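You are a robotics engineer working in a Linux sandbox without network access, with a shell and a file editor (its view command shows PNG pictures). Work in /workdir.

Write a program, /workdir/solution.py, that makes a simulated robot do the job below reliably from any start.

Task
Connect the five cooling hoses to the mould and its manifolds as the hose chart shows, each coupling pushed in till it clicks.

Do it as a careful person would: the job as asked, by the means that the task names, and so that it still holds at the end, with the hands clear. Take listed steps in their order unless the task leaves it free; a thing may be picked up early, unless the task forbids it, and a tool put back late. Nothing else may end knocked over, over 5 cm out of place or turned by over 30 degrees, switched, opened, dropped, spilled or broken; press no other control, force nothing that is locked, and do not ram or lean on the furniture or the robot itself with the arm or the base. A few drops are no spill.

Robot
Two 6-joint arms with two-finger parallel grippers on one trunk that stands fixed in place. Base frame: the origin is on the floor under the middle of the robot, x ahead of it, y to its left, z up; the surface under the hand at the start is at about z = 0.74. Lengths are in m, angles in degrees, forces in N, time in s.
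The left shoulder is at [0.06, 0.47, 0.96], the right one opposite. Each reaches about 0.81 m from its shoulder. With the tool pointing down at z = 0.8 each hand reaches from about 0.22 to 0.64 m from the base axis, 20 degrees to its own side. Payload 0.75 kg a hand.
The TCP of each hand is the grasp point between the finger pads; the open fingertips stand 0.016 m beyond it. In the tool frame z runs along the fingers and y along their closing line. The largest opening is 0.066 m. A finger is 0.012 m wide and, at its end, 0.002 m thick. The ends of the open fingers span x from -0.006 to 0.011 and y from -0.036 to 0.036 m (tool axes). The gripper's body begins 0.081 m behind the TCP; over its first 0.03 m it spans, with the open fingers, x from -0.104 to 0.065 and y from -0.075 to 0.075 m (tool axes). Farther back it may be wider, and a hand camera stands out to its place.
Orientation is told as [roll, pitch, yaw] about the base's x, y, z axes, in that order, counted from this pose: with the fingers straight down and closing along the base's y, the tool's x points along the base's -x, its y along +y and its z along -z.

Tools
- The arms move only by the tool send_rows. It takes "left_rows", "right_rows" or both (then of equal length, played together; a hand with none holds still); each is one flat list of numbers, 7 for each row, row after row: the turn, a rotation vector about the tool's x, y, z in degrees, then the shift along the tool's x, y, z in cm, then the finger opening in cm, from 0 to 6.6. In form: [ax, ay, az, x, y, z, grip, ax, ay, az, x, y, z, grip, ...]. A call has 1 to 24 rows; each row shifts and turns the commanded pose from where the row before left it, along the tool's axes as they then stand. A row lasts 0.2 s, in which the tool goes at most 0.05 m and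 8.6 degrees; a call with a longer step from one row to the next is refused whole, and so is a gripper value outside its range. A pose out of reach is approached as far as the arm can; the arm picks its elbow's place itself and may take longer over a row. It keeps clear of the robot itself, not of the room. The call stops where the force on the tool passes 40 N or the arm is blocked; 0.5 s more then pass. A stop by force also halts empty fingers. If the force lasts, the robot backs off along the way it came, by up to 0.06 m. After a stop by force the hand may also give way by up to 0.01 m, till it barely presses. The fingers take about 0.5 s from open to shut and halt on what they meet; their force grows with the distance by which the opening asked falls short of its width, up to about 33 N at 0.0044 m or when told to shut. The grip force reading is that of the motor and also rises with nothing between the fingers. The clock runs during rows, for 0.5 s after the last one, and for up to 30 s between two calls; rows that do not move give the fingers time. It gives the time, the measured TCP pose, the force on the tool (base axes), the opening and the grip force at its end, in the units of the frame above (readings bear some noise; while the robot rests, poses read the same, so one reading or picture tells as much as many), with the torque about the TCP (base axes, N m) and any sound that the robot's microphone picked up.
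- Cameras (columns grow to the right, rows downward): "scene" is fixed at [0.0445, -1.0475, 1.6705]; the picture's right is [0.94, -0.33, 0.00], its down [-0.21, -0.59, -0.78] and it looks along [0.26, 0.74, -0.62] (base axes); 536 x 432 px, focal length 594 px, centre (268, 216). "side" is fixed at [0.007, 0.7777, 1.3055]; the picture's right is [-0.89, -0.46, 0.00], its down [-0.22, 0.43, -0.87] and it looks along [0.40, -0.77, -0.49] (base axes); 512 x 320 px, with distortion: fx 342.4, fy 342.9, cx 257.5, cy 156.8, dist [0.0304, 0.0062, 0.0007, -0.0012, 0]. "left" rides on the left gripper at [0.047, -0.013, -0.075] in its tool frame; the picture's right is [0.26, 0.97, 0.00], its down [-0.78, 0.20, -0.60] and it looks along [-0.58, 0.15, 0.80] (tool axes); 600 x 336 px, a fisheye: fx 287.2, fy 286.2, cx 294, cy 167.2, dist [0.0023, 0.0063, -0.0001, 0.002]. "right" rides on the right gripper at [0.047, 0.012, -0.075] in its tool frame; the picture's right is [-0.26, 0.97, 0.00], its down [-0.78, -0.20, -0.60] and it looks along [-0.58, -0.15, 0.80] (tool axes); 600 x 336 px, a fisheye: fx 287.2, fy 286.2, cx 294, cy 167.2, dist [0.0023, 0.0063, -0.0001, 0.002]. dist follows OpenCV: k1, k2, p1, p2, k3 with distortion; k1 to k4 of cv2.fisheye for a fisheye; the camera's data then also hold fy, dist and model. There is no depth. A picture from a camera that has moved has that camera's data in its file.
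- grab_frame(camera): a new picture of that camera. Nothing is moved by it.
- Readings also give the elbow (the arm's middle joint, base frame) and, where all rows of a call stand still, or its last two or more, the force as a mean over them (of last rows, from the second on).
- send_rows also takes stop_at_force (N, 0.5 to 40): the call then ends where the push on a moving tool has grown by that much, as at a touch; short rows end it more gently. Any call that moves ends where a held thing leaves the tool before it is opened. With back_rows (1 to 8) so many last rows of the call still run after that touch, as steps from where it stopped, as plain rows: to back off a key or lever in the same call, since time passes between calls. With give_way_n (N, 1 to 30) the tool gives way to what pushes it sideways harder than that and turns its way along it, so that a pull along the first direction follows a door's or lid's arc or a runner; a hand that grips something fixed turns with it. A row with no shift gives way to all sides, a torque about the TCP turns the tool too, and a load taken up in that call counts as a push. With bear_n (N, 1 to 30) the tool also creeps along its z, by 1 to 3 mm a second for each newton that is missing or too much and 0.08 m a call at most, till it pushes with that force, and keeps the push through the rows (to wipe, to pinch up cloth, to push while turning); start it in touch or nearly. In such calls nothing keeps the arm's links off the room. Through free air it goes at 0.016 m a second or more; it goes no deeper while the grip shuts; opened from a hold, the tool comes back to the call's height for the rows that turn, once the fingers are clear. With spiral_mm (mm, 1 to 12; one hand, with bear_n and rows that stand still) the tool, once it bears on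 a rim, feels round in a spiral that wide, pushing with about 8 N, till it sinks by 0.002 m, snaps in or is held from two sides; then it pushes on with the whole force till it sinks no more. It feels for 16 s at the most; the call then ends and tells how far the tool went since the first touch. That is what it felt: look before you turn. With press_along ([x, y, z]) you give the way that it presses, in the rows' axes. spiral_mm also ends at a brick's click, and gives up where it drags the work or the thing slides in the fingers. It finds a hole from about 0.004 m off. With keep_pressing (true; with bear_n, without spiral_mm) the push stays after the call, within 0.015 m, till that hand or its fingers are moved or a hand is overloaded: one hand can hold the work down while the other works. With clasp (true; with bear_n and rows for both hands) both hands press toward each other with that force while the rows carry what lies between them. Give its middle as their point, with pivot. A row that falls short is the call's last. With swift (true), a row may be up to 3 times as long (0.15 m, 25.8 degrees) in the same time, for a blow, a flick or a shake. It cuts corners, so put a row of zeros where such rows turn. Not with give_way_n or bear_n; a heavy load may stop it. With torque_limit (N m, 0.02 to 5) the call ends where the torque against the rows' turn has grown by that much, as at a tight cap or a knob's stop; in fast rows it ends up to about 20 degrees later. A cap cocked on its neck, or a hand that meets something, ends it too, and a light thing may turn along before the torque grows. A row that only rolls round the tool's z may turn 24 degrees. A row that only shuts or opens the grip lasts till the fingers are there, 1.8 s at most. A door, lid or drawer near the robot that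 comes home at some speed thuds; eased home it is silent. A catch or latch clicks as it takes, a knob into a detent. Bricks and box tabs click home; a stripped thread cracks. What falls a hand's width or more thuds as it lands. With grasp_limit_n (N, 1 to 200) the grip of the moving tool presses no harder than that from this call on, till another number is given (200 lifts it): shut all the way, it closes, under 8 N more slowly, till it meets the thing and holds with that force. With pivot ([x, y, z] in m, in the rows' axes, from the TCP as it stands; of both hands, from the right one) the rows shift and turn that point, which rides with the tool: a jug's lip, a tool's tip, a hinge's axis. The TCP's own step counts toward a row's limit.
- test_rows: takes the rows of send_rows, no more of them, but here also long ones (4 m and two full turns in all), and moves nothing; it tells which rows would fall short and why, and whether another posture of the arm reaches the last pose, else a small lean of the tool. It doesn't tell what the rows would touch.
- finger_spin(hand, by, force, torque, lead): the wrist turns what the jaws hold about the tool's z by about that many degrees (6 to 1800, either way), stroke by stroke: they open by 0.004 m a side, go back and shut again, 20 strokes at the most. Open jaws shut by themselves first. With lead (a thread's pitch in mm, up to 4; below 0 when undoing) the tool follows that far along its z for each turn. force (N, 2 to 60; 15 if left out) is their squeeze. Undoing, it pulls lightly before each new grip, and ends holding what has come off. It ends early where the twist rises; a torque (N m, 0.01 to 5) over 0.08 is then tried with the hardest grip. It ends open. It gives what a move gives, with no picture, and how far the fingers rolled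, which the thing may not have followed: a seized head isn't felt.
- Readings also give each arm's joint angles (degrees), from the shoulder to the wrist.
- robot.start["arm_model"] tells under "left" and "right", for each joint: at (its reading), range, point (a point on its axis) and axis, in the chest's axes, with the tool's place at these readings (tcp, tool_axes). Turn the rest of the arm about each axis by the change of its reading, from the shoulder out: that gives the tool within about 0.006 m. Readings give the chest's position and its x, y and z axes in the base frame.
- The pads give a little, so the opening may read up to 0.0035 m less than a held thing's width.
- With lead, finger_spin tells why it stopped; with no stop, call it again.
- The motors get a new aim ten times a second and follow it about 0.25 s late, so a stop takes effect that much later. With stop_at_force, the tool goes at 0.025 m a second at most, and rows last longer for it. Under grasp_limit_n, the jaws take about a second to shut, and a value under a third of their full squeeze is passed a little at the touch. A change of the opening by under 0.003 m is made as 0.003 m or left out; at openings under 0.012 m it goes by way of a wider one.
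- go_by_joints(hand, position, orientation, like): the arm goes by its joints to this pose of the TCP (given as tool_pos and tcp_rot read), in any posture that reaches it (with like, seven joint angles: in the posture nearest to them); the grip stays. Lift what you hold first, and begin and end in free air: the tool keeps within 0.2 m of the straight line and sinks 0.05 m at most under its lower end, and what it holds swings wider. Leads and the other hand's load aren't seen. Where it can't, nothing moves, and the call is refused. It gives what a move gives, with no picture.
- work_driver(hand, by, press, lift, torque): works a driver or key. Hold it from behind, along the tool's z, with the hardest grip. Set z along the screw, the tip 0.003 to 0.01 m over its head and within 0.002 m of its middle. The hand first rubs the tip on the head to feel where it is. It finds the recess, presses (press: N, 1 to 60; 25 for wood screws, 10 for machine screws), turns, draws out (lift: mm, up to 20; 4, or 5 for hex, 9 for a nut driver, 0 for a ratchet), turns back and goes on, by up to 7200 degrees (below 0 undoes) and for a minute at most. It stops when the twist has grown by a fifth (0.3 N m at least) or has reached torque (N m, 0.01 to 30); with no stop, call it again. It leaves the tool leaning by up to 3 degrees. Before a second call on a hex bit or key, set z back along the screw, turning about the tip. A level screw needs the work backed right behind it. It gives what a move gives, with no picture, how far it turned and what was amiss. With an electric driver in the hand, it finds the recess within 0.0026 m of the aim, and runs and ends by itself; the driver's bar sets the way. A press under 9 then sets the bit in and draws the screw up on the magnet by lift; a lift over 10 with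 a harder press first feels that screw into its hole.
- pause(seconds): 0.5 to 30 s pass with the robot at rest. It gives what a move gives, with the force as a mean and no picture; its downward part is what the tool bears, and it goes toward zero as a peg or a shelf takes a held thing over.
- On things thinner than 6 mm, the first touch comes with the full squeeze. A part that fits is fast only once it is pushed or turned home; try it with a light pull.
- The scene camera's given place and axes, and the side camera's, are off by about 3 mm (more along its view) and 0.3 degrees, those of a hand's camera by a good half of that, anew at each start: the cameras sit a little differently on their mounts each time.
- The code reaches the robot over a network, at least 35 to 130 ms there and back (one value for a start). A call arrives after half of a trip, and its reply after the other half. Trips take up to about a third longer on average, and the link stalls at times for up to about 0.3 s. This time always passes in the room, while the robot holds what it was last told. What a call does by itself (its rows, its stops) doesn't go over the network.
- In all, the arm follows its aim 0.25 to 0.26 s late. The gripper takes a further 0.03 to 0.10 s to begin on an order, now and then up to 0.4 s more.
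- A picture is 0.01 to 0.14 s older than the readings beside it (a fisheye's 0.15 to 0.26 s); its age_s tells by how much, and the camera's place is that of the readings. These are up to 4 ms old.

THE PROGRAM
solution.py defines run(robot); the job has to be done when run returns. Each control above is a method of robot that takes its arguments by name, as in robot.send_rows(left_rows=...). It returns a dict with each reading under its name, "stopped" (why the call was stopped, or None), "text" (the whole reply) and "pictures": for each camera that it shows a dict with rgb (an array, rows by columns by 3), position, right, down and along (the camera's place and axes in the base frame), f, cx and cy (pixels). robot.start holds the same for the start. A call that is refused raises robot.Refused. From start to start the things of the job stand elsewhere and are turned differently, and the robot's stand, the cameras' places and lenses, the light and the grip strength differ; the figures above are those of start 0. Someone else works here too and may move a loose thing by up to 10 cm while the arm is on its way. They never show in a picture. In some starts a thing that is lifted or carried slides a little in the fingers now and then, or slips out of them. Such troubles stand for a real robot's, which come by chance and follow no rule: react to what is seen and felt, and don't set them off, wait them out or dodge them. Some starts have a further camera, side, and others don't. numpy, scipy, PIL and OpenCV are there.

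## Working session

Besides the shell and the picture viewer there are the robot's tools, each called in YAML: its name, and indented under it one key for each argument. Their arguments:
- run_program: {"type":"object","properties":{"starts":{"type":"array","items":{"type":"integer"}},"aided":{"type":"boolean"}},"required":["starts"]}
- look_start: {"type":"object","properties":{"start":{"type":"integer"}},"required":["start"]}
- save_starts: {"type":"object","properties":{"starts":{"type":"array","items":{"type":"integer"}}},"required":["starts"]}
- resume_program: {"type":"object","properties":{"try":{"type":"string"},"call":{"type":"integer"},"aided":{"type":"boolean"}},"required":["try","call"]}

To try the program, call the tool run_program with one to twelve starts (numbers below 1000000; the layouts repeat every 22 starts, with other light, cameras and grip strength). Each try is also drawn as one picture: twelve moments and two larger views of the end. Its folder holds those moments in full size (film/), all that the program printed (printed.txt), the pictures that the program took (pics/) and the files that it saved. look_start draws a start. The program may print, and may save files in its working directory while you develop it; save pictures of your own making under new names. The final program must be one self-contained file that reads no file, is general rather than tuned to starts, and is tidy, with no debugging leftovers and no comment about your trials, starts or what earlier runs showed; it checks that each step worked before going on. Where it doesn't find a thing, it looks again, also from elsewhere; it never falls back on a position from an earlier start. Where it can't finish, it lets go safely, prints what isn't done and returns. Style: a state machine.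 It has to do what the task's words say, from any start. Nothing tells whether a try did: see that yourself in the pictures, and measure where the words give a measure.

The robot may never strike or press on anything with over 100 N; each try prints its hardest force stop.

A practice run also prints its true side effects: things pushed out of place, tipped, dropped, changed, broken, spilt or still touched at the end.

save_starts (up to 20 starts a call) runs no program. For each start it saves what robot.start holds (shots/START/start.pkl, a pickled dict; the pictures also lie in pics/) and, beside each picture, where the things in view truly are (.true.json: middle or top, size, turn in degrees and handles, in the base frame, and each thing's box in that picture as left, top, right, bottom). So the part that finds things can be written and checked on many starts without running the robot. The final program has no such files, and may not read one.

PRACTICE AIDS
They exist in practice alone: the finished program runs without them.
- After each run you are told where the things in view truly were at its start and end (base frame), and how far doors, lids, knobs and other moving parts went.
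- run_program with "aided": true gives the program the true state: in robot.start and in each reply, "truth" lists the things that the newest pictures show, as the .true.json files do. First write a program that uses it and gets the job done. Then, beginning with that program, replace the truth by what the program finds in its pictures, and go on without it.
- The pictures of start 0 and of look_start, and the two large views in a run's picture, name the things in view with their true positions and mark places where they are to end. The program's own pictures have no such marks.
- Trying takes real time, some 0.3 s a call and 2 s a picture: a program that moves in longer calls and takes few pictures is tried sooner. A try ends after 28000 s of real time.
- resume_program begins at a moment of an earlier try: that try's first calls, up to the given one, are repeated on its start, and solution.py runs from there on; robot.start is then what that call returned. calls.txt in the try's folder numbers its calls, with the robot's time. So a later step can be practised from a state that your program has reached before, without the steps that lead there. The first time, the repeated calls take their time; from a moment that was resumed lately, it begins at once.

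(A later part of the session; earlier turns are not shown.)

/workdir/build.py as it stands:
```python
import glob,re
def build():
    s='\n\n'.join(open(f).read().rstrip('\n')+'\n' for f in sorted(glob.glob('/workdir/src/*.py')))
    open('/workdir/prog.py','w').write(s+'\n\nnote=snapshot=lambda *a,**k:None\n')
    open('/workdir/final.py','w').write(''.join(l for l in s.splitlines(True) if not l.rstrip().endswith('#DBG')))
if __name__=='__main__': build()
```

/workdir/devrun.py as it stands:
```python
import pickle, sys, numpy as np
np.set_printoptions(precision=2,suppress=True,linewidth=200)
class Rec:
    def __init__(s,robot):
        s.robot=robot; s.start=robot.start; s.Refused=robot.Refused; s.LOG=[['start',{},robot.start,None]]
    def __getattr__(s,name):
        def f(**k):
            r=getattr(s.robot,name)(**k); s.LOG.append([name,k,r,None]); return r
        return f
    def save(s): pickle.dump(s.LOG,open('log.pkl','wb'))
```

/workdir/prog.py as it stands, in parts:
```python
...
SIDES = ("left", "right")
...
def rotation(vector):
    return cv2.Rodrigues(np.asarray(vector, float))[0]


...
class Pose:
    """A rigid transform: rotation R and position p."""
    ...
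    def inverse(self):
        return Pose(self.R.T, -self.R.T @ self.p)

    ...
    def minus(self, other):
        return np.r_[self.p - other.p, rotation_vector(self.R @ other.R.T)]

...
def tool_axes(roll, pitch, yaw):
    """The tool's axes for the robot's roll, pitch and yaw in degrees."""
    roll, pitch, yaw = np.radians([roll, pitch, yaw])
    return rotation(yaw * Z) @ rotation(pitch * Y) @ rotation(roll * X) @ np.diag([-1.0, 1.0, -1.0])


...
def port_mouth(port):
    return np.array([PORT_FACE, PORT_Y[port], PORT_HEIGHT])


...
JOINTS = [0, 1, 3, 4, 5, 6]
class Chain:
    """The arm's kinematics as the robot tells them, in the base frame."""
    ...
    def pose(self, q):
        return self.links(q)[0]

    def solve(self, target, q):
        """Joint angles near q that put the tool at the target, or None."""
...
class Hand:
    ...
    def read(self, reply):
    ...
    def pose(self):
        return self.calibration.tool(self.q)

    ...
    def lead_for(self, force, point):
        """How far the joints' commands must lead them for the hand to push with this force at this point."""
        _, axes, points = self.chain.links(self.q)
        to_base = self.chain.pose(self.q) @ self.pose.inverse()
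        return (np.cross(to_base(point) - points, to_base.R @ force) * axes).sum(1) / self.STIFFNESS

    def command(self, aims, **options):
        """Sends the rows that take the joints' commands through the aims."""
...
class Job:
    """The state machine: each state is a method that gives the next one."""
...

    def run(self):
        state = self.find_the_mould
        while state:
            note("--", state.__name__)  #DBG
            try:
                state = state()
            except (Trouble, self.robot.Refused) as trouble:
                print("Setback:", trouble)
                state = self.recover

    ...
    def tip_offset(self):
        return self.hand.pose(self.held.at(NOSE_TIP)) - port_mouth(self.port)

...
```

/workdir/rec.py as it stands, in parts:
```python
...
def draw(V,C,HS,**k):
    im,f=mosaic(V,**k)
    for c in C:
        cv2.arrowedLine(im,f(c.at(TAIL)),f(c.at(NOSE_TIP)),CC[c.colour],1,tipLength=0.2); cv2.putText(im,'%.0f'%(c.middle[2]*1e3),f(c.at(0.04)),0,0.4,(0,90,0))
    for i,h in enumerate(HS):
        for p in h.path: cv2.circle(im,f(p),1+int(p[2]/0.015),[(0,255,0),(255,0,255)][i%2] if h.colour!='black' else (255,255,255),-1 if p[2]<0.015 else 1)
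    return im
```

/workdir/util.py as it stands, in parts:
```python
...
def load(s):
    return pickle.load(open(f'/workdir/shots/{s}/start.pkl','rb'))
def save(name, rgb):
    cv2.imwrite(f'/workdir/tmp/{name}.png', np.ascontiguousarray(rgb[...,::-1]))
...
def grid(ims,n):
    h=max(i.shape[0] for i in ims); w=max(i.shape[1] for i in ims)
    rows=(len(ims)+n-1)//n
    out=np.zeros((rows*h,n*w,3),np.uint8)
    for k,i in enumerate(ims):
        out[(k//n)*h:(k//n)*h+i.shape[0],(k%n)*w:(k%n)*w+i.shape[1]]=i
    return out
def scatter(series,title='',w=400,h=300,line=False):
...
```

```bash
cd /workdir; sed -n 1,175p runs/013_start0/notes.txt | cut -c1-190
```

```text
[0] -- find_the_mould
[0] left True 222
[0] right True 278
[0] -- survey
[23] loose red(-115,-244,9|-8|0.92) red(-99,-126,9|-8|0.91) bla(-122,54,8|-3|0.90) bla(-132,-58,9|-3|0.90) red(-63,-346,9|7|0.87) blu(-107,25,9|-5|0.85) blu(-73,322,9|-33|0.83) blu(-97,144,9
[23]    blue 36.3 ['27.9', '27.0']
[23]    black inf ['29.3']
[23] -- choose
[23] plan 3.33 bla(-132,-58)>5 blu(-5,420)>A bla(-122,54)>2 blu(-97,144)>B blu(-107,25)>3 blu(-73,322)>1
[23] move right black [-131.7  -57.5    8. ] 5 {'lean': 25, 'roll': 0, 'place': -0.006, 'opening': 0.034}
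[23] -- pick
[25]   seen [ 1.3 -0.3  0.1] 47 0.84 0.97 81
[27]   seen [0.1 0.  0.2] 39 0.71 0.96 74
[28]   down [-1.7 -2.1 10.4] [-3.2 -3.6  3.8]
[29]   down [-0.9 -3.2  2.8] [-4.5 -7.8  3.6]
[30]   down [ 0.  -1.3  1. ] [ -8.1 -11.6   8.9]
[31]   shut 0.0144 [0.4 0.  1.2]
[31] -- carry
[32] -- aim
[33]   held [-2.  -0.2 12.9] [-0.914  0.006  0.406] 23 0.55 mould 87
[34]   tip [-22.1  -0.5  -4. ] [ 1.    -0.001 -0.003]
[36]   held [-2.8 -0.2 14.3] [-0.916  0.001  0.4  ] 26 0.62 mould 123
[36]   tip [-14.6  -1.   -3.2]
[37]   tip [-11.6  -0.3  -1.8]
[39]   held [-2.7 -0.2 14. ] [-0.918  0.007  0.396] 24 0.57 mould 115
[39]   tip [-7.3 -0.3 -0.2]
[40]   tip [-3.9 -1.1  0.8]
[41]   tip [-1.9 -0.5  0.9]
[42]   tip [ 0.5  0.2 -0.3]
[43]   tip [ 1.5 -0.1 -0.7]
[43] -- push
[44]   press 3/0.0 [ 3.1 -1.2 -0.4] [-4.1 -0.7  2.2]  
[45]   press 6/0.0 [ 3.4 -0.8 -0.3] [-10.   -3.9   1.5]  
[46]   press 10/0.0 [ 4.2 -0.   0.2] [-4.5  7.3 -0.4]  
[47]   press 14/0.0 [4.9 0.3 0.4] [-12.8   1.4  -0.6]  
[48]   press 18/2.2 [6.5 0.1 0.8] [-17.3  -2.   -2.7]  
[49]   press 21/5.8 [ 9.5 -0.1  1.8] [-23.3  -5.9  -2.5]  
[50]   press 24/9.0 [10.   0.4  2. ] [-27.6 -11.8  -1.7]  
[51]   press 27/12.2 [10.6  0.9  2.3] [-25.7  -8.2  -2. ]  
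[52]   press 30/15.8 [11.4  0.3  2. ] [-0.6  0.7  3.4]  stopped in row 2 (right hand): the force on the tool passed its limit at 40 N (the readings are from after the stop); the commanded po
[53]   press 15/0.0 [11.5  0.9  2.1] [-20.6  -2.7   0.8]  
[54]   press 0/0.0 [11.5  0.3  1.8] [-9.8 -9.5  4.5]  
[56] -- aim
[57]   held [-2.  -0.4 13.9] [-0.89  -0.002  0.456] 24 0.60 mould 99
[58]   tip [-22.7   0.6   3.6] [1.    0.002 0.004]
[60]   held [-2.  -0.2 14. ] [-0.889 -0.012  0.458] 23 0.56 mould 132
[60]   tip [-14.9  -0.3   1.2]
[61]   tip [-11.3  -0.4   0.7]
[63]   held [-1.9 -0.3 13.8] [-0.888 -0.009  0.459] 23 0.57 mould 145
[63]   tip [-7.   1.4  0.4]
[64]   tip [-3.8  0.4  0.1]
[65]   tip [-1.1  0.1  0.2]
[66]   tip [-0.1 -0.3  0.2]
[67]   tip [0.9 0.5 0.2]
[67] -- push
[68]   press 3/0.0 [ 3.2 -1.2  0.4] [-4.5 -0.9  1.1]  
[69]   press 6/0.0 [ 3.3 -1.   0.5] [-10.8  -4.7   0.8]  
[70]   press 10/0.0 [ 4.  -0.1  0.6] [-12.9  -1.5   1.2]  
[71]   press 14/0.0 [ 6.  -0.   0.6] [-16.1  -0.8  -1.7]  
[72]   press 18/2.2 [10.1 -0.2  1.5] [-13.6   2.2  -2.1]  
[73]   press 21/5.2 [11.2  0.2  1.3] [-23.2  -5.1  -0.6]  
[74]   press 24/8.4 [11.7  0.3  1.3] [-26.9 -10.1  -0.9]  
[75]   press 27/12.2 [15.6  0.1  1.9] [-25.3  -8.6  -5. ] snap 
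[76]   press 14/0.0 [15.8 -0.1  1.8] [-18.3  -2.8   2.6]  
[77]   press 0/0.0 [15.7 -0.7  1.6] [-10.3 -11.5   0.6]  
[78]   press -6/-0.0 [15.6 -1.   1.5] [ 4.7 -3.5 -4.3]  
[79]   press 0/0.0 [15.6 -0.8  1.7] [ 3.6  4.5 -2.4]  
[79] -- release
[81] -- survey
[103] loose red(-115,-245,9|-8|0.92) red(-99,-126,9|-7|0.91) red(-63,-347,9|8|0.87) blu(-73,322,9|-33|0.86) bla(-113,67,9|16|0.87) blu(-97,144,9|-5|0.83) blu(-107,25,9|-5|0.82) red(-48,-465,
[103]    blue 36.2 ['26.8', '27.9']
[103]    black inf ['27.4']
[103]    red 33.2 ['25.8', '24.9']
[103] -- choose
[103] plan 6.27 red(-115,-245)>C blu(-12,421)>A bla(-113,67)>2 blu(-107,25)>3 blu(-97,144)>B red(-48,-465)>D red(-99,-126)>4 red(-63,-347)>6 blu(-73,322)>1
[103] move right red [-114.8 -245.     8. ] C {'lean': 25, 'roll': 0, 'place': -0.006, 'opening': 0.034}
[103] -- pick
[106]   seen [ 1.5 -0.4  0.2] 37 0.70 0.96 56
[108]   seen [ 0.5 -0.1  0.4] 27 0.49 0.92 48
[109]   down [-0.8 -0.9 10.9] [-4.2 -4.4  4.3]
[110]   down [-0.9 -0.8  4.4] [-3.7 -3.6  5.1]
[111]   down [-0.2 -0.4  0.8] [-6.8 -4.1  8.2]
[112]   shut 0.0144 [0.3 0.9 0.9]
[112] -- carry
[113] -- aim
[114]   held [-1.1 -0.1 11.3] [-0.906 -0.005  0.424] 26 0.62 mould 83
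[115]   tip [-23.4  -0.8  -2.8] [ 1.     0.001 -0.007]
[117]   held [-1.3 -0.1 11.5] [-0.905 -0.     0.425] 28 0.67 mould 52
[117]   tip [-16.6  -1.2  -1.9]
[118]   tip [-11.7  -0.5  -1. ]
[120]   held [-1.4 -0.1 11.7] [-0.909 -0.     0.417] 27 0.64 mould 59
[120]   tip [-6.5 -1.7  0.1]
[121]   tip [-4.  -1.4  0. ]
[122]   tip [-1.  -0.2  1. ]
[123]   tip [0.7 0.2 0.1]
[124]   tip [ 0.9 -0.3 -0.5]
[124] -- push
[125]   press 3/0.0 [ 1.4 -0.3  0.2] [-6.4 -1.6  4.5]  
[126]   press 6/0.0 [3.5 0.5 1.2] [-10.8  -4.    2.3]  
[127]   press 10/0.0 [5.  0.5 1.1] [-15.9  -4.3   1.8]  
[128]   press 14/0.0 [7.6 0.3 1.7] [-14.    1.   -0.6]  
[129]   press 18/0.0 [9.1 0.6 1.6] [-17.   3.   0.]  
[130]   press 21/0.0 [9.4 0.7 1.7] [-25.1  -0.9  -0.6]  
[131]   press 24/0.0 [9.7 0.7 1.6] [-29.2  -2.4  -0.3]  
[132]   press 27/0.0 [10.   0.9  1.7] [-31.4  -1.4   0. ]  
[133]   press 30/2.3 [10.5  1.1  1.9] [-35.8  -4.   -1.1]  
[134]   press 33/4.1 [12.   1.4  2.4] [-36.6  -3.2  -1. ]  
[135]   press 16/0.0 [12.1  1.   2.4] [-23.3  -1.9   4.3]  
[136]   press 0/0.0 [11.7  0.4  2.3] [-1.9 -0.5  0.1]  
[138] -- aim
[139]   held [-1.6 -0.4 13.4] [-0.886 -0.001  0.464] 24 0.57 mould 77
[140]   tip [-22.7   1.2   0.8] [ 1.     0.002 -0.   ]
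[142]   held [-1.6 -0.4 13.4] [-0.888  0.011  0.46 ] 24 0.56 mould 57
[142]   tip [-15.7   0.7   0.8]
[143]   tip [-11.2  -0.1   0.4]
[145]   held [-2.  -0.5 14. ] [-0.891  0.014  0.455] 22 0.51 mould 56
[145]   tip [-5.4  0.1  0.2]
[146]   tip [-4.4  0.5  0.5]
[147]   tip [-1.3 -0.5 -1. ]
[148]   tip [-0.4  0.8 -0.3]
[149]   tip [ 1.6 -0.1  0.4]
[149] -- push
[150]   press 3/0.0 [ 3.8 -1.1  0.4] [-8.6 -4.8  2.3]  
[151]   press 6/0.0 [ 4.  -0.9  0.3] [-11.7  -2.6   1.1]  
[152]   press 10/0.0 [ 4.7 -0.1  0.4] [-14.3  -2.1  -0.9]  
[153]   press 14/0.0 [5.4 0.2 0. ] [-15.4  -0.3  -1.4]  
[154]   press 18/0.0 [10.3  0.1  1.5] [-13.1   2.3  -3.2]  
[155]   press 21/0.0 [12.4  0.3  1.3] [-25.4  -2.   -0.7]  
[156]   press 24/0.0 [13.5  0.3  1.2] [-28.6  -0.5   3.3]  
[157]   press 27/0.0 [17.2  0.6  1.4] [-26.6   0.8  -3.1] snap 
[158]   press 14/0.0 [17.5  0.1  1.2] [-18.6  -2.6   5. ]  
[159]   press 0/0.0 [17.4 -0.2  1.1] [0.  0.9 0.9]  
[160]   press -6/-0.0 [17.1 -0.4  1.4] [14.5  5.3 -5.8]  
[161]   press 0/0.0 [17.1 -0.3  1.4] [ 3.4  2.8 -2.1]  
[161] -- release
[163] -- survey
[186] loose red(-63,-347,9|7|0.89) red(-87,-111,9|8|0.90) bla(-113,67,9|16|0.88) blu(-107,25,9|-5|0.85) blu(-73,322,9|-32|0.85) red(-48,-465,10|7|0.84) blu(-97,144,9|-5|0.83) blu(-5,421,8|-3
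[186]    blue 36.5 ['28.1', '27.3']
[186]    black inf ['27.3']
[186]    red 32.4 ['24.6', '24.9']
[186] -- choose
[186] plan 7.98 blu(-97,144)>B blu(-5,421)>A blu(-73,322)>1 red(-87,-111)>4 red(-48,-465)>D bla(-113,67)>2 blu(-107,25)>3 red(-63,-347)>6
[186] move left blue [-97.4 144.2   8. ] B {'lean': 25, 'roll': 0, 'place': -0.006, 'opening': 0.034}
[186] -- pick
[190]   seen [4.1 1.4 0.1] 43 0.77 1.00 0
[192]   seen [0.9 0.2 0.1] 27 0.49 0.99 0
[193]   down [-1.6  1.1 11.9] [-4.3  5.8  4.5]
[194]   down [0.2 0.5 4.5] [-4.8  5.9  4.3]
[195]   down [ 0.7 -0.2  1.2] [-5.4  5.1  6.1]
[196]   shut 0.0144 [ 1.1 -1.6  1.3]
[196] -- carry
[197] -- aim
[198]   held [-0.2  0.  11.2] [-0.913 -0.007  0.407] 24 0.57 mould 88
[199]   tip [-24.1   0.9  -5.5] [ 1.    -0.005 -0.006]
[201]   held [-0.3  0.1 11.2] [-0.913 -0.007  0.408] 23 0.55 mould 63
[201]   tip [-16.9   2.2  -2.3]
[202]   tip [-11.2   1.2  -1.1]
[204]   held [-0.5  0.1 11.8] [-0.922 -0.006  0.387] 26 0.62 mould 66
[204]   tip [-5.5  0.3  0.4]
[205]   tip [-4.5 -0.7 -0.3]
[206]   tip [-1.5  0.1  0.3]
[207]   tip [-0.1 -0.  -0.5]
[208]   tip [ 0.5  0.4 -0.1]
[208] -- push
[209]   press 3/0.0 [ 1.5  1.3 -0.4] [-6.8  2.6  1.9]  
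[210]   press 6/0.0 [ 1.8  1.1 -0.4] [-11.1   3.3   2.4]  
[211]   press 10/0.0 [ 4.2 -0.2  0.4] [-14.5   2.1  -0.1]  
[212]   press 14/0.0 [5.9 0.  0.2] [-13.8  -1.2  -0.6]  
[213]   press 18/0.0 [ 9.1 -0.2  1.1] [-14.   -3.6  -2.6]  
[214]   press 21/0.0 [ 9.9 -0.   1. ] [-26.6   2.1   0.3]  
[215]   press 24/0.0 [10.2 -0.1  1. ] [-29.8   2.    0. ]  
[216]   press 27/0.7 [10.7 -0.3  0.8] [-33.5   2.   -1. ]  
[217]   press 30/3.0 [11.2 -0.7  0.8] [-29.5   0.6  -1.9]  
[218]   press 33/5.0 [11.7 -0.8  0.8] [-34.7   3.5  -0.9]  
[219]   press 16/0.0 [11.6 -0.8  0.9] [-18.8  -1.1   3.9]  
```

```bash
cd /workdir; cat > sv.py <<'E'
import sys,glob,cv2
from util import *
fs=sorted(glob.glob(f'runs/{sys.argv[1]}/survey*.png'))
if len(sys.argv)>2: fs=[f for f in fs if str(int(f[-6:-4])) in sys.argv[2:]]
save('a',grid([cv2.imread(f)[...,::-1] for f in fs],2))
E
python3 sv.py 013_start0
```

```text
(no output)
```

View /workdir/tmp/a.png

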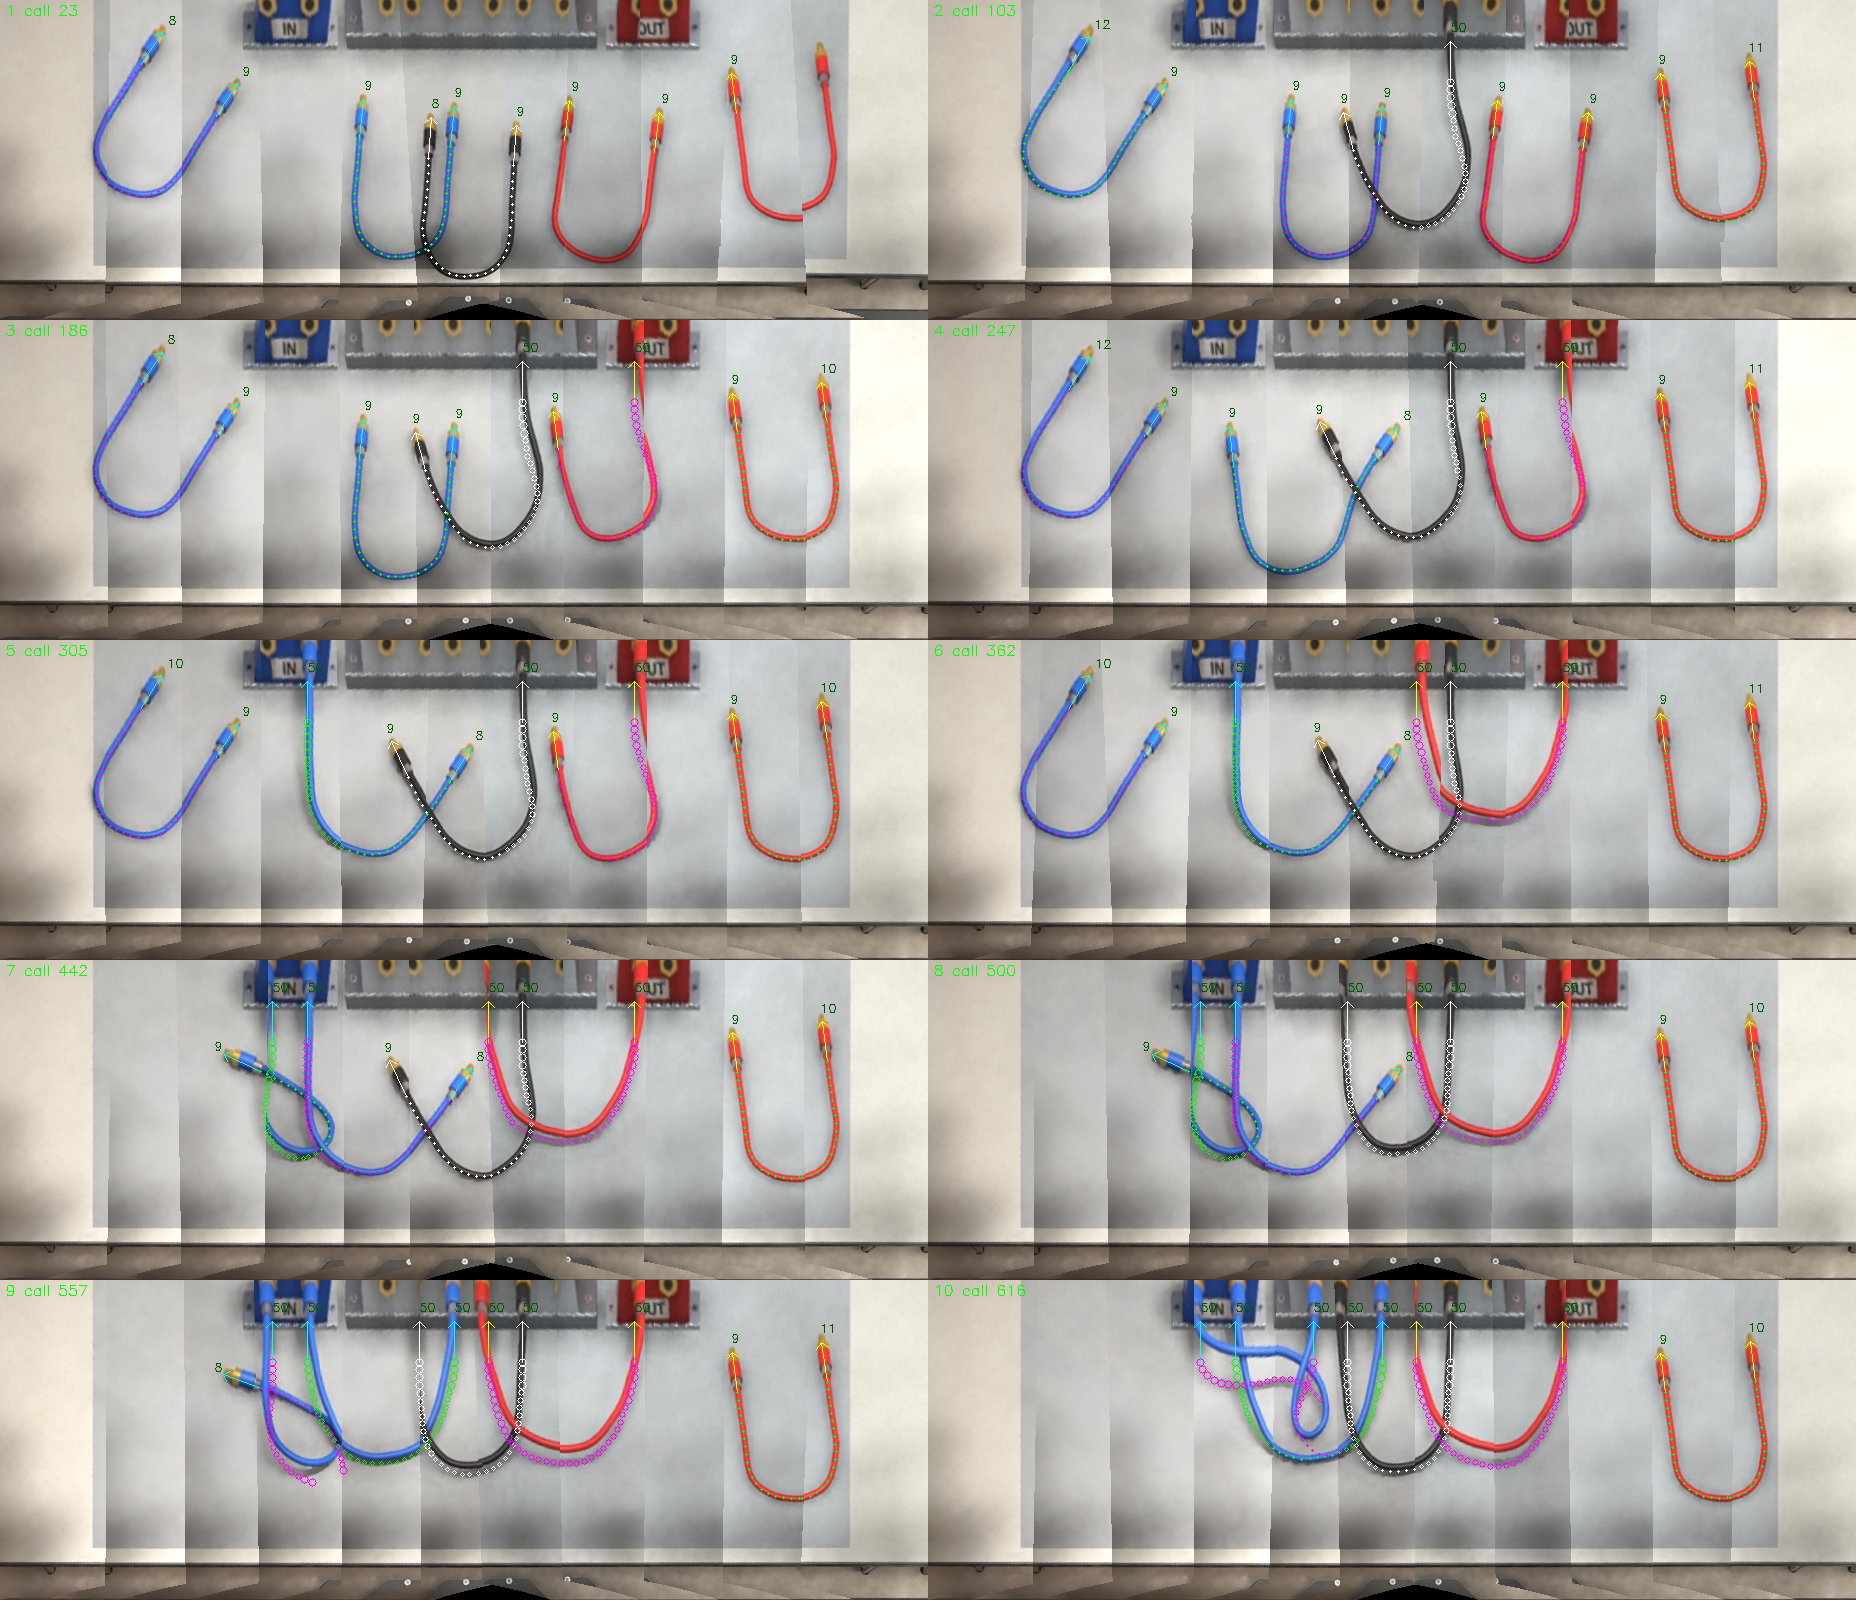

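```bash
cd /workdir; cat > pu.py <<'E'
import sys,re,numpy as np
for r in sys.argv[1:]:
    print(r); cur=None; P=[]
    def flush():
        global P
        if P:
            top=max(range(len(P)),key=lambda i:P[i][1])
            print('%4s %-16s ax %.1f/%.1f tip0 %-16s'%(P[0][0],cur,*held,tip),' '.join('%d:%.1f'%(p[1],p[3][0]) for p in P[2:top+1:2]),'| top %d/%.0f'%P[top][1:3],P[top][3],P[top][4][:30])
        P=[]
    for l in open(f'runs/{r}/notes.txt'):
        n=l.split(']')[0][1:]
        nums=lambda s:[float(x) for x in re.findall(r'-?\d+\.?\d*',s)]
        if '] move' in l: w=l.split(); mv=w[2][0]+' '+w[3]+' '+l.split(']')[2].split()[0]
        if '  held' in l: a=nums(l.split('[')[3].split(']')[0]); h=(np.degrees(np.arcsin(a[2])),np.degrees(a[1]))
        if '  tip' in l: t=nums(l.split('[')[2].split(']')[0])
        if '-- push' in l: cur,held,tip=mv,h,t
        elif '  press' in l:
            f=nums(l.split('press')[1].split('[')[0]); P.append((n,f[0],f[1],nums(l.split('[')[2].split(']')[0]),l.split(']')[3].strip().replace('stopped in row','')))
        elif '--' in l: flush()
E
python3 pu.py 013_start0 013_start9; grep -A3 "616\]" runs/013_start0/notes.txt | cut -c1-200
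```

```text
013_start0
  44 r black 5        ax 23.3/0.4 tip0 [1.5, -0.1, -0.7] 10:4.2 18:6.5 24:10.0 30:11.4 | top 30/16 [11.4, 0.3, 2.0]  2 (right hand): the force on 
  68 r black 5        ax 27.3/-0.5 tip0 [0.9, 0.5, 0.2]  10:4.0 18:10.1 24:11.7 | top 27/12 [15.6, 0.1, 1.9] snap
 125 r red C          ax 24.6/-0.0 tip0 [0.9, -0.3, -0.5] 10:5.0 18:9.1 24:9.7 30:10.5 | top 33/4 [12.0, 1.4, 2.4] 
 150 r red C          ax 27.1/0.8 tip0 [1.6, -0.1, 0.4] 10:4.7 18:10.3 24:13.5 | top 27/0 [17.2, 0.6, 1.4] snap
 209 l blue B         ax 22.8/-0.3 tip0 [0.5, 0.4, -0.1] 10:4.2 18:9.1 24:10.2 30:11.2 | top 33/5 [11.7, -0.8, 0.8] 
 269 l blue B         ax 23.8/-0.3 tip0 [1.4, -1.0, 0.2] 10:5.4 18:9.6 24:10.9 | top 27/0 [14.7, 0.0, 2.6] snap
 327 r red 4          ax 24.1/0.3 tip0 [0.3, -0.8, -0.8] 10:6.7 18:9.8 24:10.4 | top 27/16 [14.4, 0.9, 2.2] snap
 383 l blue A         ax 23.6/-0.2 tip0 [1.0, 0.5, 0.1]  10:3.8 18:8.6 24:9.3 30:10.8 | top 33/1 [10.9, -0.2, 1.8] 
 408 l blue A         ax 26.2/0.0 tip0 [1.2, -0.6, 0.4] 10:4.4 18:9.2 24:12.9 | top 24/0 [12.9, -0.3, 1.1] snap
 464 l black 2        ax 30.1/-0.1 tip0 [1.8, -0.4, 0.0] 10:5.4 18:10.0 24:11.2 30:15.6 | top 30/15 [15.6, -0.3, 1.7] snap
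 522 l blue 3         ax 23.0/-1.1 tip0 [1.2, 0.7, 0.1]  10:6.2 18:11.0 24:12.1 | top 27/16 [16.0, -0.4, 0.7] snap
 579 l blue 1         ax 24.1/0.0 tip0 [0.2, -0.0, 0.1] 10:3.8 18:9.6 24:10.7 30:14.8 | top 30/11 [14.8, -0.5, 2.6] snap
013_start9
  44 l black 2        ax 23.6/0.1 tip0 [0.8, 0.0, -0.1] 10:5.9 18:9.8 24:10.9 30:11.5 | top 30/8 [11.5, -0.1, 2.0]  2 (left hand): the force on t
  68 l black 2        ax 26.7/-0.4 tip0 [1.0, 0.0, -0.0] 10:5.9 18:11.7 24:16.3 | top 24/2 [16.3, -0.4, 0.6] snap
 123 r red C          ax 23.7/0.9 tip0 [1.3, 0.5, -0.1] 10:3.5 18:8.0 24:8.2 30:8.7 | top 33/12 [10.0, 0.3, 3.4] 
 148 r red C          ax 26.4/0.9 tip0 [1.6, -0.1, 0.7] 10:4.2 18:9.0 24:10.6 | top 27/5 [14.3, -0.8, 2.3] snap
 204 l blue 3         ax 24.3/-1.0 tip0 [1.2, -0.5, 0.3] 10:3.6 18:7.9 24:9.0 30:10.8 | top 33/14 [11.1, -2.1, 2.2] 
 263 l blue B         ax 24.1/0.1 tip0 [1.8, -0.2, -0.2] 10:5.0 18:8.9 24:9.2 30:9.5 | top 33/0 [9.7, -0.8, 2.0] 
 288 l blue B         ax 27.8/-0.5 tip0 [1.4, -0.4, 0.0] 10:4.4 18:8.7 24:10.1 30:10.9 | top 33/0 [10.8, -0.4, 2.1]  2 (left hand): the force on t
 313 l blue B         ax 31.8/-0.2 tip0 [0.8, -0.5, 0.4] 10:4.0 18:8.2 24:13.6 | top 24/0 [13.6, -0.6, 1.5] snap
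 369 l blue 3         ax 26.0/-0.5 tip0 [1.1, -0.1, -0.1] 10:5.0 18:9.1 24:9.9 30:14.2 | top 30/11 [14.2, -0.3, 2.3] snap
 426 l blue A         ax 25.2/0.3 tip0 [0.9, -0.2, 0.8] 10:3.6 18:8.5 24:9.5 30:10.3 | top 33/0 [10.3, -0.1, 1.7]  2 (left hand): the force on t
 485 l blue 1         ax 31.3/-0.5 tip0 [1.1, -0.3, 0.1] 10:4.0 18:4.2 24:4.2 30:4.3 | top 33/6 [4.3, 1.5, -0.3]  2 (left hand): the force on t
 510 l blue 1         ax 29.7/-1.0 tip0 [0.9, -0.3, 0.5] 10:5.0 18:5.0 24:5.1 30:5.0 | top 33/6 [4.4, 2.7, 1.1]  2 (left hand): the force on t
 535 l blue 1         ax 29.6/-1.0 tip0 [1.1, -0.3, 0.4]  | top 3/0 [5.7, 5.5, 0.8] 
 585 l black 5        ax 23.9/-0.3 tip0 [1.7, 0.3, -0.1] 10:4.0 18:9.7 24:9.8 | top 27/15 [9.8, 1.3, 2.5]  2 (left hand): the force on t
 608 l black 5        ax 29.6/-0.3 tip0 [0.4, -1.2, 0.7] 10:4.4 18:9.9 24:11.5 30:12.3 | top 30/17 [12.3, 0.3, 0.6]  2 (left hand): the force on t
 632 l black 5        ax 31.3/-0.2 tip0 [1.3, -0.9, 0.1] 10:5.6 18:11.0 24:11.5 30:12.3 | top 30/18 [12.3, 0.5, 1.4]  2 (left hand): the force on t
 690 l blue A         ax 24.1/1.4 tip0 [-0.3, -7.2, -3.1]  | top 3/0 [-1.7, -7.4, -3.6] 
 706 l blue A         ax 25.3/1.4 tip0 [-0.6, -6.6, -2.7]  | top 3/0 [-0.9, -7.4, -2.7] 
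 722 l blue A         ax 24.3/1.8 tip0 [-0.8, -6.0, -2.4]  | top 3/0 [-1.3, -6.3, -2.8] 
[616] loose red(-63,-347,9|7|0.88) red(-48,-465,10|7|0.86)
[616]    blue 11.4 ['27.3', '8.7']
[616]    black inf ['26.9']
[616]    red 34.1 ['25.1', '25.1']
[616] -- choose
[616] -- finish
[616] PRINT Not connected: 6, D
```

```bash
cd /workdir; cut -c1-170 runs/011_start0/printed.txt | sed -n 5,60p
```

```text
   held [-0.56 -0.04 11.15] [-0.91 -0.01  0.42] 20 0.48 mould 90
[-18.73   0.04   0.27]
0.013 [-12.65  -0.3   -0.57] [-7.9  7.9  1.4] 
0.009 [-8.45 -0.38  0.1 ] [-7.3  8.8  2.2] 
   held [-0.78 -0.03 11.37] [-0.91 -0.02  0.41] 21 0.51 mould 78
    [-8.27 -0.14  0.07]
0.006 [-5.97 -0.54 -0.05] [-7.1  8.1  1.7] 
0.0035 [-4.07  0.6  -0.46] [-7.7  7.5  2. ] 
0.0015 [-2.38  0.16 -0.08] [-8.6  7.9  3.6] 
0 [ 0.55 -0.52 -0.56] [-8.9  8.4  1.4] 
-0.001 [ 1.85 -0.25  0.27] [-9.1  8.8  1.7] 
       [([0.5, 0.112, 0.79], -90.0, 90)]
F 4 [ 3.46 -0.29  0.37] [-6.1  0.8  1.8] 0.0144 
       [([0.502, 0.112, 0.79], -90.0, 90)]
F 8 [ 4.96 -0.27  0.66] [-11.5   2.    2.8] 0.0144 
       [([0.503, 0.113, 0.79], -90.0, 90)]
F 10 [ 7.69 -0.05  1.08] [-9.2 -0.8 -0.5] 0.0144 
       [([0.506, 0.113, 0.79], -90.0, 90)]
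F 12 [8.58 0.02 0.72] [-15.9   2.2   0.6] 0.0144 
       [([0.507, 0.113, 0.79], -91.0, 90)]
F 14 [ 9.07 -0.05  0.7 ] [-17.3   0.6   1.1] 0.0144 
       [([0.507, 0.113, 0.79], -91.0, 90)]
F 16 [10.06 -0.34  0.74] [-17.6  -0.4   2.5] 0.0144 
       [([0.508, 0.113, 0.79], -91.0, 90)]
F 18 [10.53 -0.49  0.62] [-21.2   1.2   2.6] 0.0144 
       [([0.509, 0.113, 0.79], -92.0, 90)]
F 20 [14.52 -0.47  1.36] [-16.4  -3.9  -1.7] 0.0144 heard: snap
       [([0.513, 0.113, 0.79], -92.0, 89)]
F 22 [14.91 -0.82  1.35] [-19.   -2.5   0.3] 0.0144 
       [([0.513, 0.113, 0.79], -91.0, 89)]
F 24 [15.31 -0.85  1.4 ] [-24.6   1.9   0.8] 0.0144 
       [([0.513, 0.113, 0.79], -91.0, 89)]
F 26 [15.41 -0.77  1.3 ] [-35.3  10.9   1.4] 0.0144 
       [([0.513, 0.113, 0.79], -90.0, 89)]
F 28 [15.42 -0.74  1.31] [-32.2   8.1  -0.3] 0.0144 
       [([0.513, 0.113, 0.79], -90.0, 89)]
F 30 [15.62 -0.86  1.22] [-34.2  10.7  -0.3] 0.0144 
       [([0.513, 0.113, 0.79], -90.0, 89)]
F 10 [15.44 -0.68  1.23] [-11.9  -0.1   2.9] 0.0144 
       [([0.513, 0.112, 0.79], -90.0, 90)]
F 0 [15.23 -0.66  1.24] [-10.8   7.8   4.9] 0.0144 
       [([0.513, 0.112, 0.79], -90.0, 90)]
F -4 [15.05 -0.67  1.4 ] [11.9 -8.6 -4.7] 0.0146 
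       [([0.513, 0.112, 0.79], -90.0, 90)]
F -8 [14.56 -0.64  1.53] [19.9 -9.8 -5.5] 0.0146 
       [([0.513, 0.113, 0.79], -90.0, 90)]
F 0 [14.65 -0.57  1.54] [ 13.6 -11.6  -6.8] 0.0146 
       [([0.513, 0.113, 0.79], -90.0, 90)]
```

```bash
cd /workdir; cat > harness.py <<'E'
import sys,time,pickle,traceback,os,shutil,copy; sys.path.insert(0,'/workdir')
import numpy as np, cv2
import prog
from devrun import Rec
import rec
np.set_printoptions(precision=1,suppress=True,linewidth=200)
class P(pickle.Pickler):
    def persistent_id(s,o): return 'robot' if isinstance(o,Rec) else None
def restore(path,R):
    class U(pickle.Unpickler):
        def persistent_load(s,i): return R
    return U(open(path,'rb')).load()
def run(robot,resume=None,script=None,echo=False):
    """resume=(try,call)"""
    R=Rec(robot); f=open('notes.txt','w'); n=[0]; base=resume[1] if resume else 0; box={}
    call=lambda:base+len(R.LOG)-1
    os.makedirs('states',exist_ok=True)
    def note(*a):
        t=['[%d]'%call(),*[np.array2string(x,precision=3) if isinstance(x,np.ndarray) and abs(np.linalg.norm(x)-1)<1e-6 else x for x in a]]
        print(*t,file=f); f.flush()
        if echo: print(*t)
        if a[0]=='--' and not os.path.exists('states/%d.pkl'%call()):
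            with open('states/%d.pkl'%call(),'wb') as g: P(g).dump((box['job'],a[1]))
    def snapshot(job,views,C):
        n[0]+=1; im=rec.draw(views,C,job.hoses,S=760); cv2.putText(im,'%d call %d'%(n[0],call()),(5,15),0,0.5,(0,255,0))
        cv2.imwrite('survey%02d.png'%n[0],im[...,::-1])
        pickle.dump(dict(views=[(v.rgb,v.side,v.opening,v.focal,v.centre,v.dist,v.pose.R,v.pose.p,[h.white for h in job.hands if h.side==v.side][0]) for v in views],clicked=set(job.clicked),
            hoses=[(h.colour,h.path,[(c.middle,c.axis,c.port) for c in h.ends]) for h in job.hoses]),open('survey%02d.pkl'%n[0],'wb'))
    prog.note,prog.snapshot=note,snapshot
    def pr(*a):
        note('PRINT',*a)
        if not echo: print('[%d]'%call(),*[str(x)[:110] for x in a])
    prog.print=pr
    t=time.time()
    try:
        if resume:
            job,state=restore('/workdir/runs/%s/states/%d.pkl'%resume,R)
            for k,v in vars(prog.Job.__new__(prog.Job)).items(): job.__dict__.setdefault(k,v)
            box['job']=job
            if script: script(job)
            else: job.run(getattr(job,state))
        else:
            job=box['job']=prog.Job(R); job.run()
    except Exception: note(traceback.format_exc()); print(traceback.format_exc()[-600:])
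    finally:
        if not isinstance(robot,Fake): R.save()
        print('real %.0f s'%(time.time()-t))
class Fake:
    class Refused(Exception): pass
    def __init__(s,path): s.L=pickle.load(open(path,'rb')); s.start=s.L[0][2]; s.i=0
    def __getattr__(s,name):
        def f(**k):
            s.i+=1; assert s.L[s.i][0]==name,(s.i,name); return s.L[s.i][2]
        return f
if __name__=='__main__':
    os.chdir('runs/'+sys.argv[1]); run(Fake('log.pkl'))
E
sed -i 's/    def run(self):\n        state = self.find_the_mould//' src/i_job.py; python3 - <<'E'
s=open('/workdir/src/i_job.py').read()
s=s.replace('''    def run(self):
        state = self.find_the_mould
''','''    def run(self, state=None):
        state = state or self.find_the_mould
''')
open('/workdir/src/i_job.py','w').write(s)
E
python3 build.py; (time python3 harness.py 013_start0) 2>&1 | tail -6 & (python3 harness.py 013_start9 | tail -3); wait; ls runs/013_start0/states | sort -n | tr '\n' ' '
```

```text
[616] Not connected: 6, D
real 66 s

real	1m7.419s
user	1m5.009s
sys	0m1.769s
[729] Setback: the left hand was stopped: stopped in row 3 (left hand): the force on the tool passed its limit at 42 N (the r
[731] Not connected: A, 1, 4, 5, 6, D
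real 73 s
0.pkl 23.pkl 31.pkl 32.pkl 43.pkl 56.pkl 67.pkl 79.pkl 81.pkl 103.pkl 112.pkl 113.pkl 124.pkl 138.pkl 149.pkl 161.pkl 163.pkl 186.pkl 196.pkl 197.pkl 208.pkl 221.pkl 224.pkl 247.pkl 256.pkl 257.pkl 268.pkl 280.pkl 282.pkl 305.pkl 314.pkl 315.pkl 326.pkl 338.pkl 340.pkl 362.pkl 370.pkl 371.pkl 382.pkl 396.pkl 407.pkl 418.pkl 420.pkl 442.pkl 451.pkl 452.pkl 463.pkl 476.pkl 478.pkl 500.pkl 509.pkl 510.pkl 521.pkl 533.pkl 535.pkl 557.pkl 566.pkl 567.pkl 578.pkl 591.pkl 593.pkl 616.pkl 
```

```bash
cd /workdir; cat > ex.py <<'E'
from harness import *
from prog import *
def truth(job):
    r=job.robot.grab_frame(camera=job.hand.side); T=r.get('truth',[]); T=T['things'] if isinstance(T,dict) else T
    y=job.hand.calibration.base.inverse()(port_mouth(job.port))[1]
    T=[t for t in T if 'coupling' in t['name'] and t['centre'][2]>0.77]
    if not T: return ''
    t=min(T,key=lambda t:abs(t['centre'][1]-y)); return (t['centre'],t.get('yaw'),t.get('tilt'))
def lead(job,F,play,extra=np.zeros(3)):
    hand,mouth=job.hand,port_mouth(job.port); away=-Y if hand.side=='left' else Y
    for aside in np.arange(0,0.8,0.025):
        aim=hand.q+play+hand.lead_for(F*(X+aside*away)+extra,mouth)
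        if np.linalg.norm(hand.chain.pose(aim+hand.SAG).p-hand.chain.pose(hand.q).p)<0.068: break
    return aim,F*aside
def A(job):
    hand=job.hand; play=np.clip(hand.play,-hand.PLAY,hand.PLAY); fz=0; q0=hand.q; R0=hand.pose
    print('play',np.degrees(hand.play),'q',np.degrees(q0),truth(job))
    for F in (3,6,8,10,12,14,16,18,20,22,24,26,28,30):
        z=job.tip_offset()[2]*1e3; fz=fz-1.5*z*(F>3)
        aim,s=lead(job,F,play,(fz-0.1*F)*Z); st=hand.command([aim])
        print('%d/%.0f/%.1f'%(F,s,fz-0.1*F),job.tip_offset()*1e3,hand.force,np.round(np.degrees(hand.q-q0),2).tolist(),np.degrees(hand.pose.minus(R0)[3:]),hand.heard,truth(job),(st or '')[:30])
        if hand.heard or st: break
E
cat > solution.py <<'E'
import sys; sys.path.insert(0,'/workdir')
import harness,ex
def run(robot): harness.run(robot,('013_start0',124),ex.A)
E
```

```text
(no output)
```

resume_program:
  try: "013_start0"
  call: 124
  aided: true

```text
start 0: the program ran to its end; ended at 173 s after 29 calls; force stops 1, the hardest at 40 N; side effects: wh plug3b is still touched; picture: runs/014_start0/film.png
truly, at the start (base frame, m): blue hose middle [0.402, 0.433, 0.745]; blue coupling middle [0.528, 0.422, 0.748], turned -123.0 degrees; blue coupling middle [0.463, 0.322, 0.748], turned -123.0 degrees; blue hose middle [0.323, 0.094, 0.745]; blue coupling middle [0.439, 0.144, 0.748], turned -95.0 degrees; blue coupling middle [0.428, 0.025, 0.748], turned -95.0 degrees; black hose middle [0.297, 0.005, 0.748]; black coupling middle [0.414, 0.054, 0.748], turned -93.0 degrees; black coupling middle [0.404, -0.058, 0.748], turned -93.0 degrees; red hose middle [0.319, -0.171, 0.745]; red coupling middle [0.437, -0.126, 0.748], turned -97.0 degrees; red coupling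 middle [0.421, -0.245, 0.748], turned -97.0 degrees; red hose middle [0.372, -0.422, 0.745]; red coupling middle [0.474, -0.347, 0.748], turned -82.0 degrees; red coupling middle [0.49, -0.466, 0.748], turned -82.0 degrees
truly, at the end (base frame, m): blue hose middle [0.402, 0.433, 0.745]; blue coupling middle [0.528, 0.422, 0.748], turned -123.0 degrees; blue coupling middle [0.463, 0.322, 0.748], turned -123.0 degrees; blue hose middle [0.323, 0.094, 0.745]; blue coupling middle [0.439, 0.144, 0.748], turned -95.0 degrees; blue coupling middle [0.428, 0.025, 0.748], turned -95.0 degrees; black hose middle [0.366, -0.033, 0.765]; black coupling middle [0.423, 0.067, 0.749], turned -73.0 degrees; black coupling middle [0.513, -0.067, 0.79], turned -91.0 degrees; red hose middle [0.37, -0.195, 0.759]; red coupling middle [0.444, -0.118, 0.748], turned -82.0 degrees; red coupling middle [0.507, -0.217, 0.789], turned -86.0 degrees; red hose middle [0.372, -0.422, 0.745]; red coupling middle [0.474, -0.347, 0.748], turned -82.0 degrees; red coupling middle [0.49, -0.466, 0.748], turned -82.0 degrees
play [ 0.1  0.7 -0.6 -0.3  0.3  0.3] q [ 36.2  32.6  99.8 -30.9  31.3  62.9] ([0.5, -0.216, 0.789], -90.0, 90)
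3/0/-0.3 [ 1.2 -0.3 -0.1] [-9.1 -4.5  3.4] [-0.12, -0.06, -0.03, 0.4, -0.04, -0.74] [0.  0.1 0.3]  ([0.5, -0.216, 0.789], -89.0, 89) 
6/0/-0.4 [2.4 0.2 0.5] [-11.1  -3.7   5.5] [-0.14, 0.02, -0.31, 0.38, 0.09, -0.98] [-0.1 -0.   0.5]  ([0.501, -0.215, 0.79], -89.0, 90) 
8/0/-1.5 [4.4 0.3 0.9] [-12.5  -4.1   4.8] [-0.35, 0.15, -0.62, 0.79, 0.01, -1.75] [ 0.  -0.   0.7]  ([0.503, -0.216, 0.79], -89.0, 90) 
10/0/-3.0 [5.1 0.5 0.7] [-13.9  -2.3   5.4] [-0.41, 0.25, -0.76, 0.86, 0.02, -2.33] [-0.2 -0.   1.1]  ([0.504, -0.216, 0.79], -89.0, 90) 
12/0/-4.2 [7.  0.3 0.9] [-10.3   1.4   3.2] [-0.62, 0.36, -0.97, 0.96, -0.13, -3.08] [-0.3 -0.2  1.6]  ([0.506, -0.216, 0.79], -88.0, 90) 
14/0/-5.7 [7.8 0.6 0.7] [-16.8  -1.4   6.8] [-0.74, 0.43, -1.06, 1.18, -0.31, -3.74] [-0.3 -0.2  2. ]  ([0.506, -0.216, 0.79], -87.0, 90) 
16/0/-7.0 [8.1 0.7 0.6] [-18.3  -0.7   6.9] [-0.84, 0.45, -1.11, 1.54, -0.38, -4.42] [-0.3 -0.1  2.3]  ([0.507, -0.216, 0.79], -87.0, 90) 
18/0/-8.0 [8.3 0.7 0.2] [-16.2   2.8   7.5] [-0.92, 0.49, -1.16, 1.83, -0.42, -4.93] [-0.3 -0.   2.5]  ([0.507, -0.216, 0.79], -87.0, 91) 
20/0/-8.6 [8.5 0.5 0. ] [-19.4   2.6   8.2] [-0.96, 0.53, -1.17, 1.83, -0.45, -4.95] [-0.3 -0.   2.5]  ([0.507, -0.216, 0.79], -87.0, 91) 
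22/0/-8.8 [ 8.7  0.6 -0.2] [-25.6   1.8   7.9] [-1.0, 0.55, -1.17, 1.89, -0.55, -5.4] [-0.3 -0.   2.8]  ([0.507, -0.216, 0.789], -86.0, 91) 
24/0/-8.8 [ 8.9  0.7 -0.8] [-29.2  -1.4   8.6] [-1.08, 0.7, -1.44, 2.5, -0.3, -6.2] [-0.4  0.3  3. ]  ([0.507, -0.216, 0.789], -86.0, 92) 
26/0/-7.8 [ 9.1  0.8 -1. ] [-28.7   0.1   8. ] [-1.17, 0.75, -1.58, 3.02, -0.21, -6.94] [-0.4  0.5  3.2]  ([0.507, -0.217, 0.789], -86.0, 93) 
28/0/-6.5 [ 9.7  1.  -1.3] [-34.7  -1.2   6.5] [-1.18, 0.91, -1.86, 3.14, 0.04, -7.27] [-0.6  0.6  3.3]  ([0.507, -0.217, 0.789], -86.0, 93) 
30/2/-4.7 [ 9.8  1.2 -1.3] [-33.5  -0.4   5. ] [-1.19, 0.92, -1.88, 3.17, 0.03, -7.58] [-0.7  0.6  3.6]  ([0.507, -0.217, 0.789], -86.0, 93) 
real 23 s
```

```bash
cd /workdir; cat an16.py; cat > an19.py <<'E'
from rec import *
import sys
def leads(path,h):
    L=pickle.load(open(path,'rb')); d=L[0][2]; ch=Chain(d,h); out=[]
    T=lambda r:Pose(tool_axes(*r[h+'_tcp_rot']),r[h+'_tool_pos'])
    Q=lambda r:ch.solve(T(r),np.radians(np.array(r[h+'_joint angles'])[JOINTS]))
    C=T(d); qp=Q(d)
    for i,e in enumerate(L):
        if e[0]=='send_rows' and h+'_rows' in e[1]:
            for row in np.reshape(e[1][h+'_rows'],(-1,7)): C=C@Pose(rotation(np.radians(row[:3])),row[3:6]/100)
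            if e[2]['stopped']: C=T(e[2])
            q=Q(e[2]); qc=ch.solve(C,q); out.append((i,q,q-qp,qc-q if qc is not None else q*np.nan,np.array(e[2][h+'_ft_force']),e[2]['stopped'])); qp=q
    return out,ch
if __name__=='__main__':
    ims=[]
    for h in SIDES:
        O,ch=leads(f'runs/{sys.argv[1]}/log.pkl',h)
        for j in range(6):
            S=[[(o[0],np.clip(np.degrees(o[3][j]),-2.5,2.5)) for o in O if f(np.degrees(o[2][j]))] for f in (lambda d:d>0.3,lambda d:d<-0.3,lambda d:abs(d)<=0.3)]
            ims.append(scatter([np.array(s).T for s in S],f'{h} j{j}',600,220))
    save('a',grid(ims,3))
E
python3 an19.py 013_start0
```

```text
from rec import *
import sys
L=pickle.load(open(sys.argv[1],'rb')); h=sys.argv[2]
d=L[0][2]; ch=Chain(d,h); C=Pose(tool_axes(*d[h+'_tcp_rot']),d[h+'_tool_pos'])
for e in L[1:]:
    if e[0]=='send_rows' and h+'_rows' in e[1]:
        for row in np.array(e[1][h+'_rows']).reshape(-1,7): C=C@Pose(rotation(np.radians(row[:3])),row[3:6]/100)
        r=e[2]; qj=np.radians(np.array(r[h+'_joint angles'])[JOINTS])
        q=ch.solve(Pose(tool_axes(*r[h+'_tcp_rot']),r[h+'_tool_pos']),qj); qc=ch.solve(C,q)
        pose,axes,points=ch.links(q); J=np.concatenate([np.cross(axes, pose.p - points), axes], 1).T
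        F=np.array(r[h+'_ft_force'])
        print('lead',np.degrees(qc-q),'F',F,'T',np.array(r[h+'_torque']),'tau',-J.T@np.r_[F,r[h+'_torque']],(C.p-pose.p)*1e3)
```

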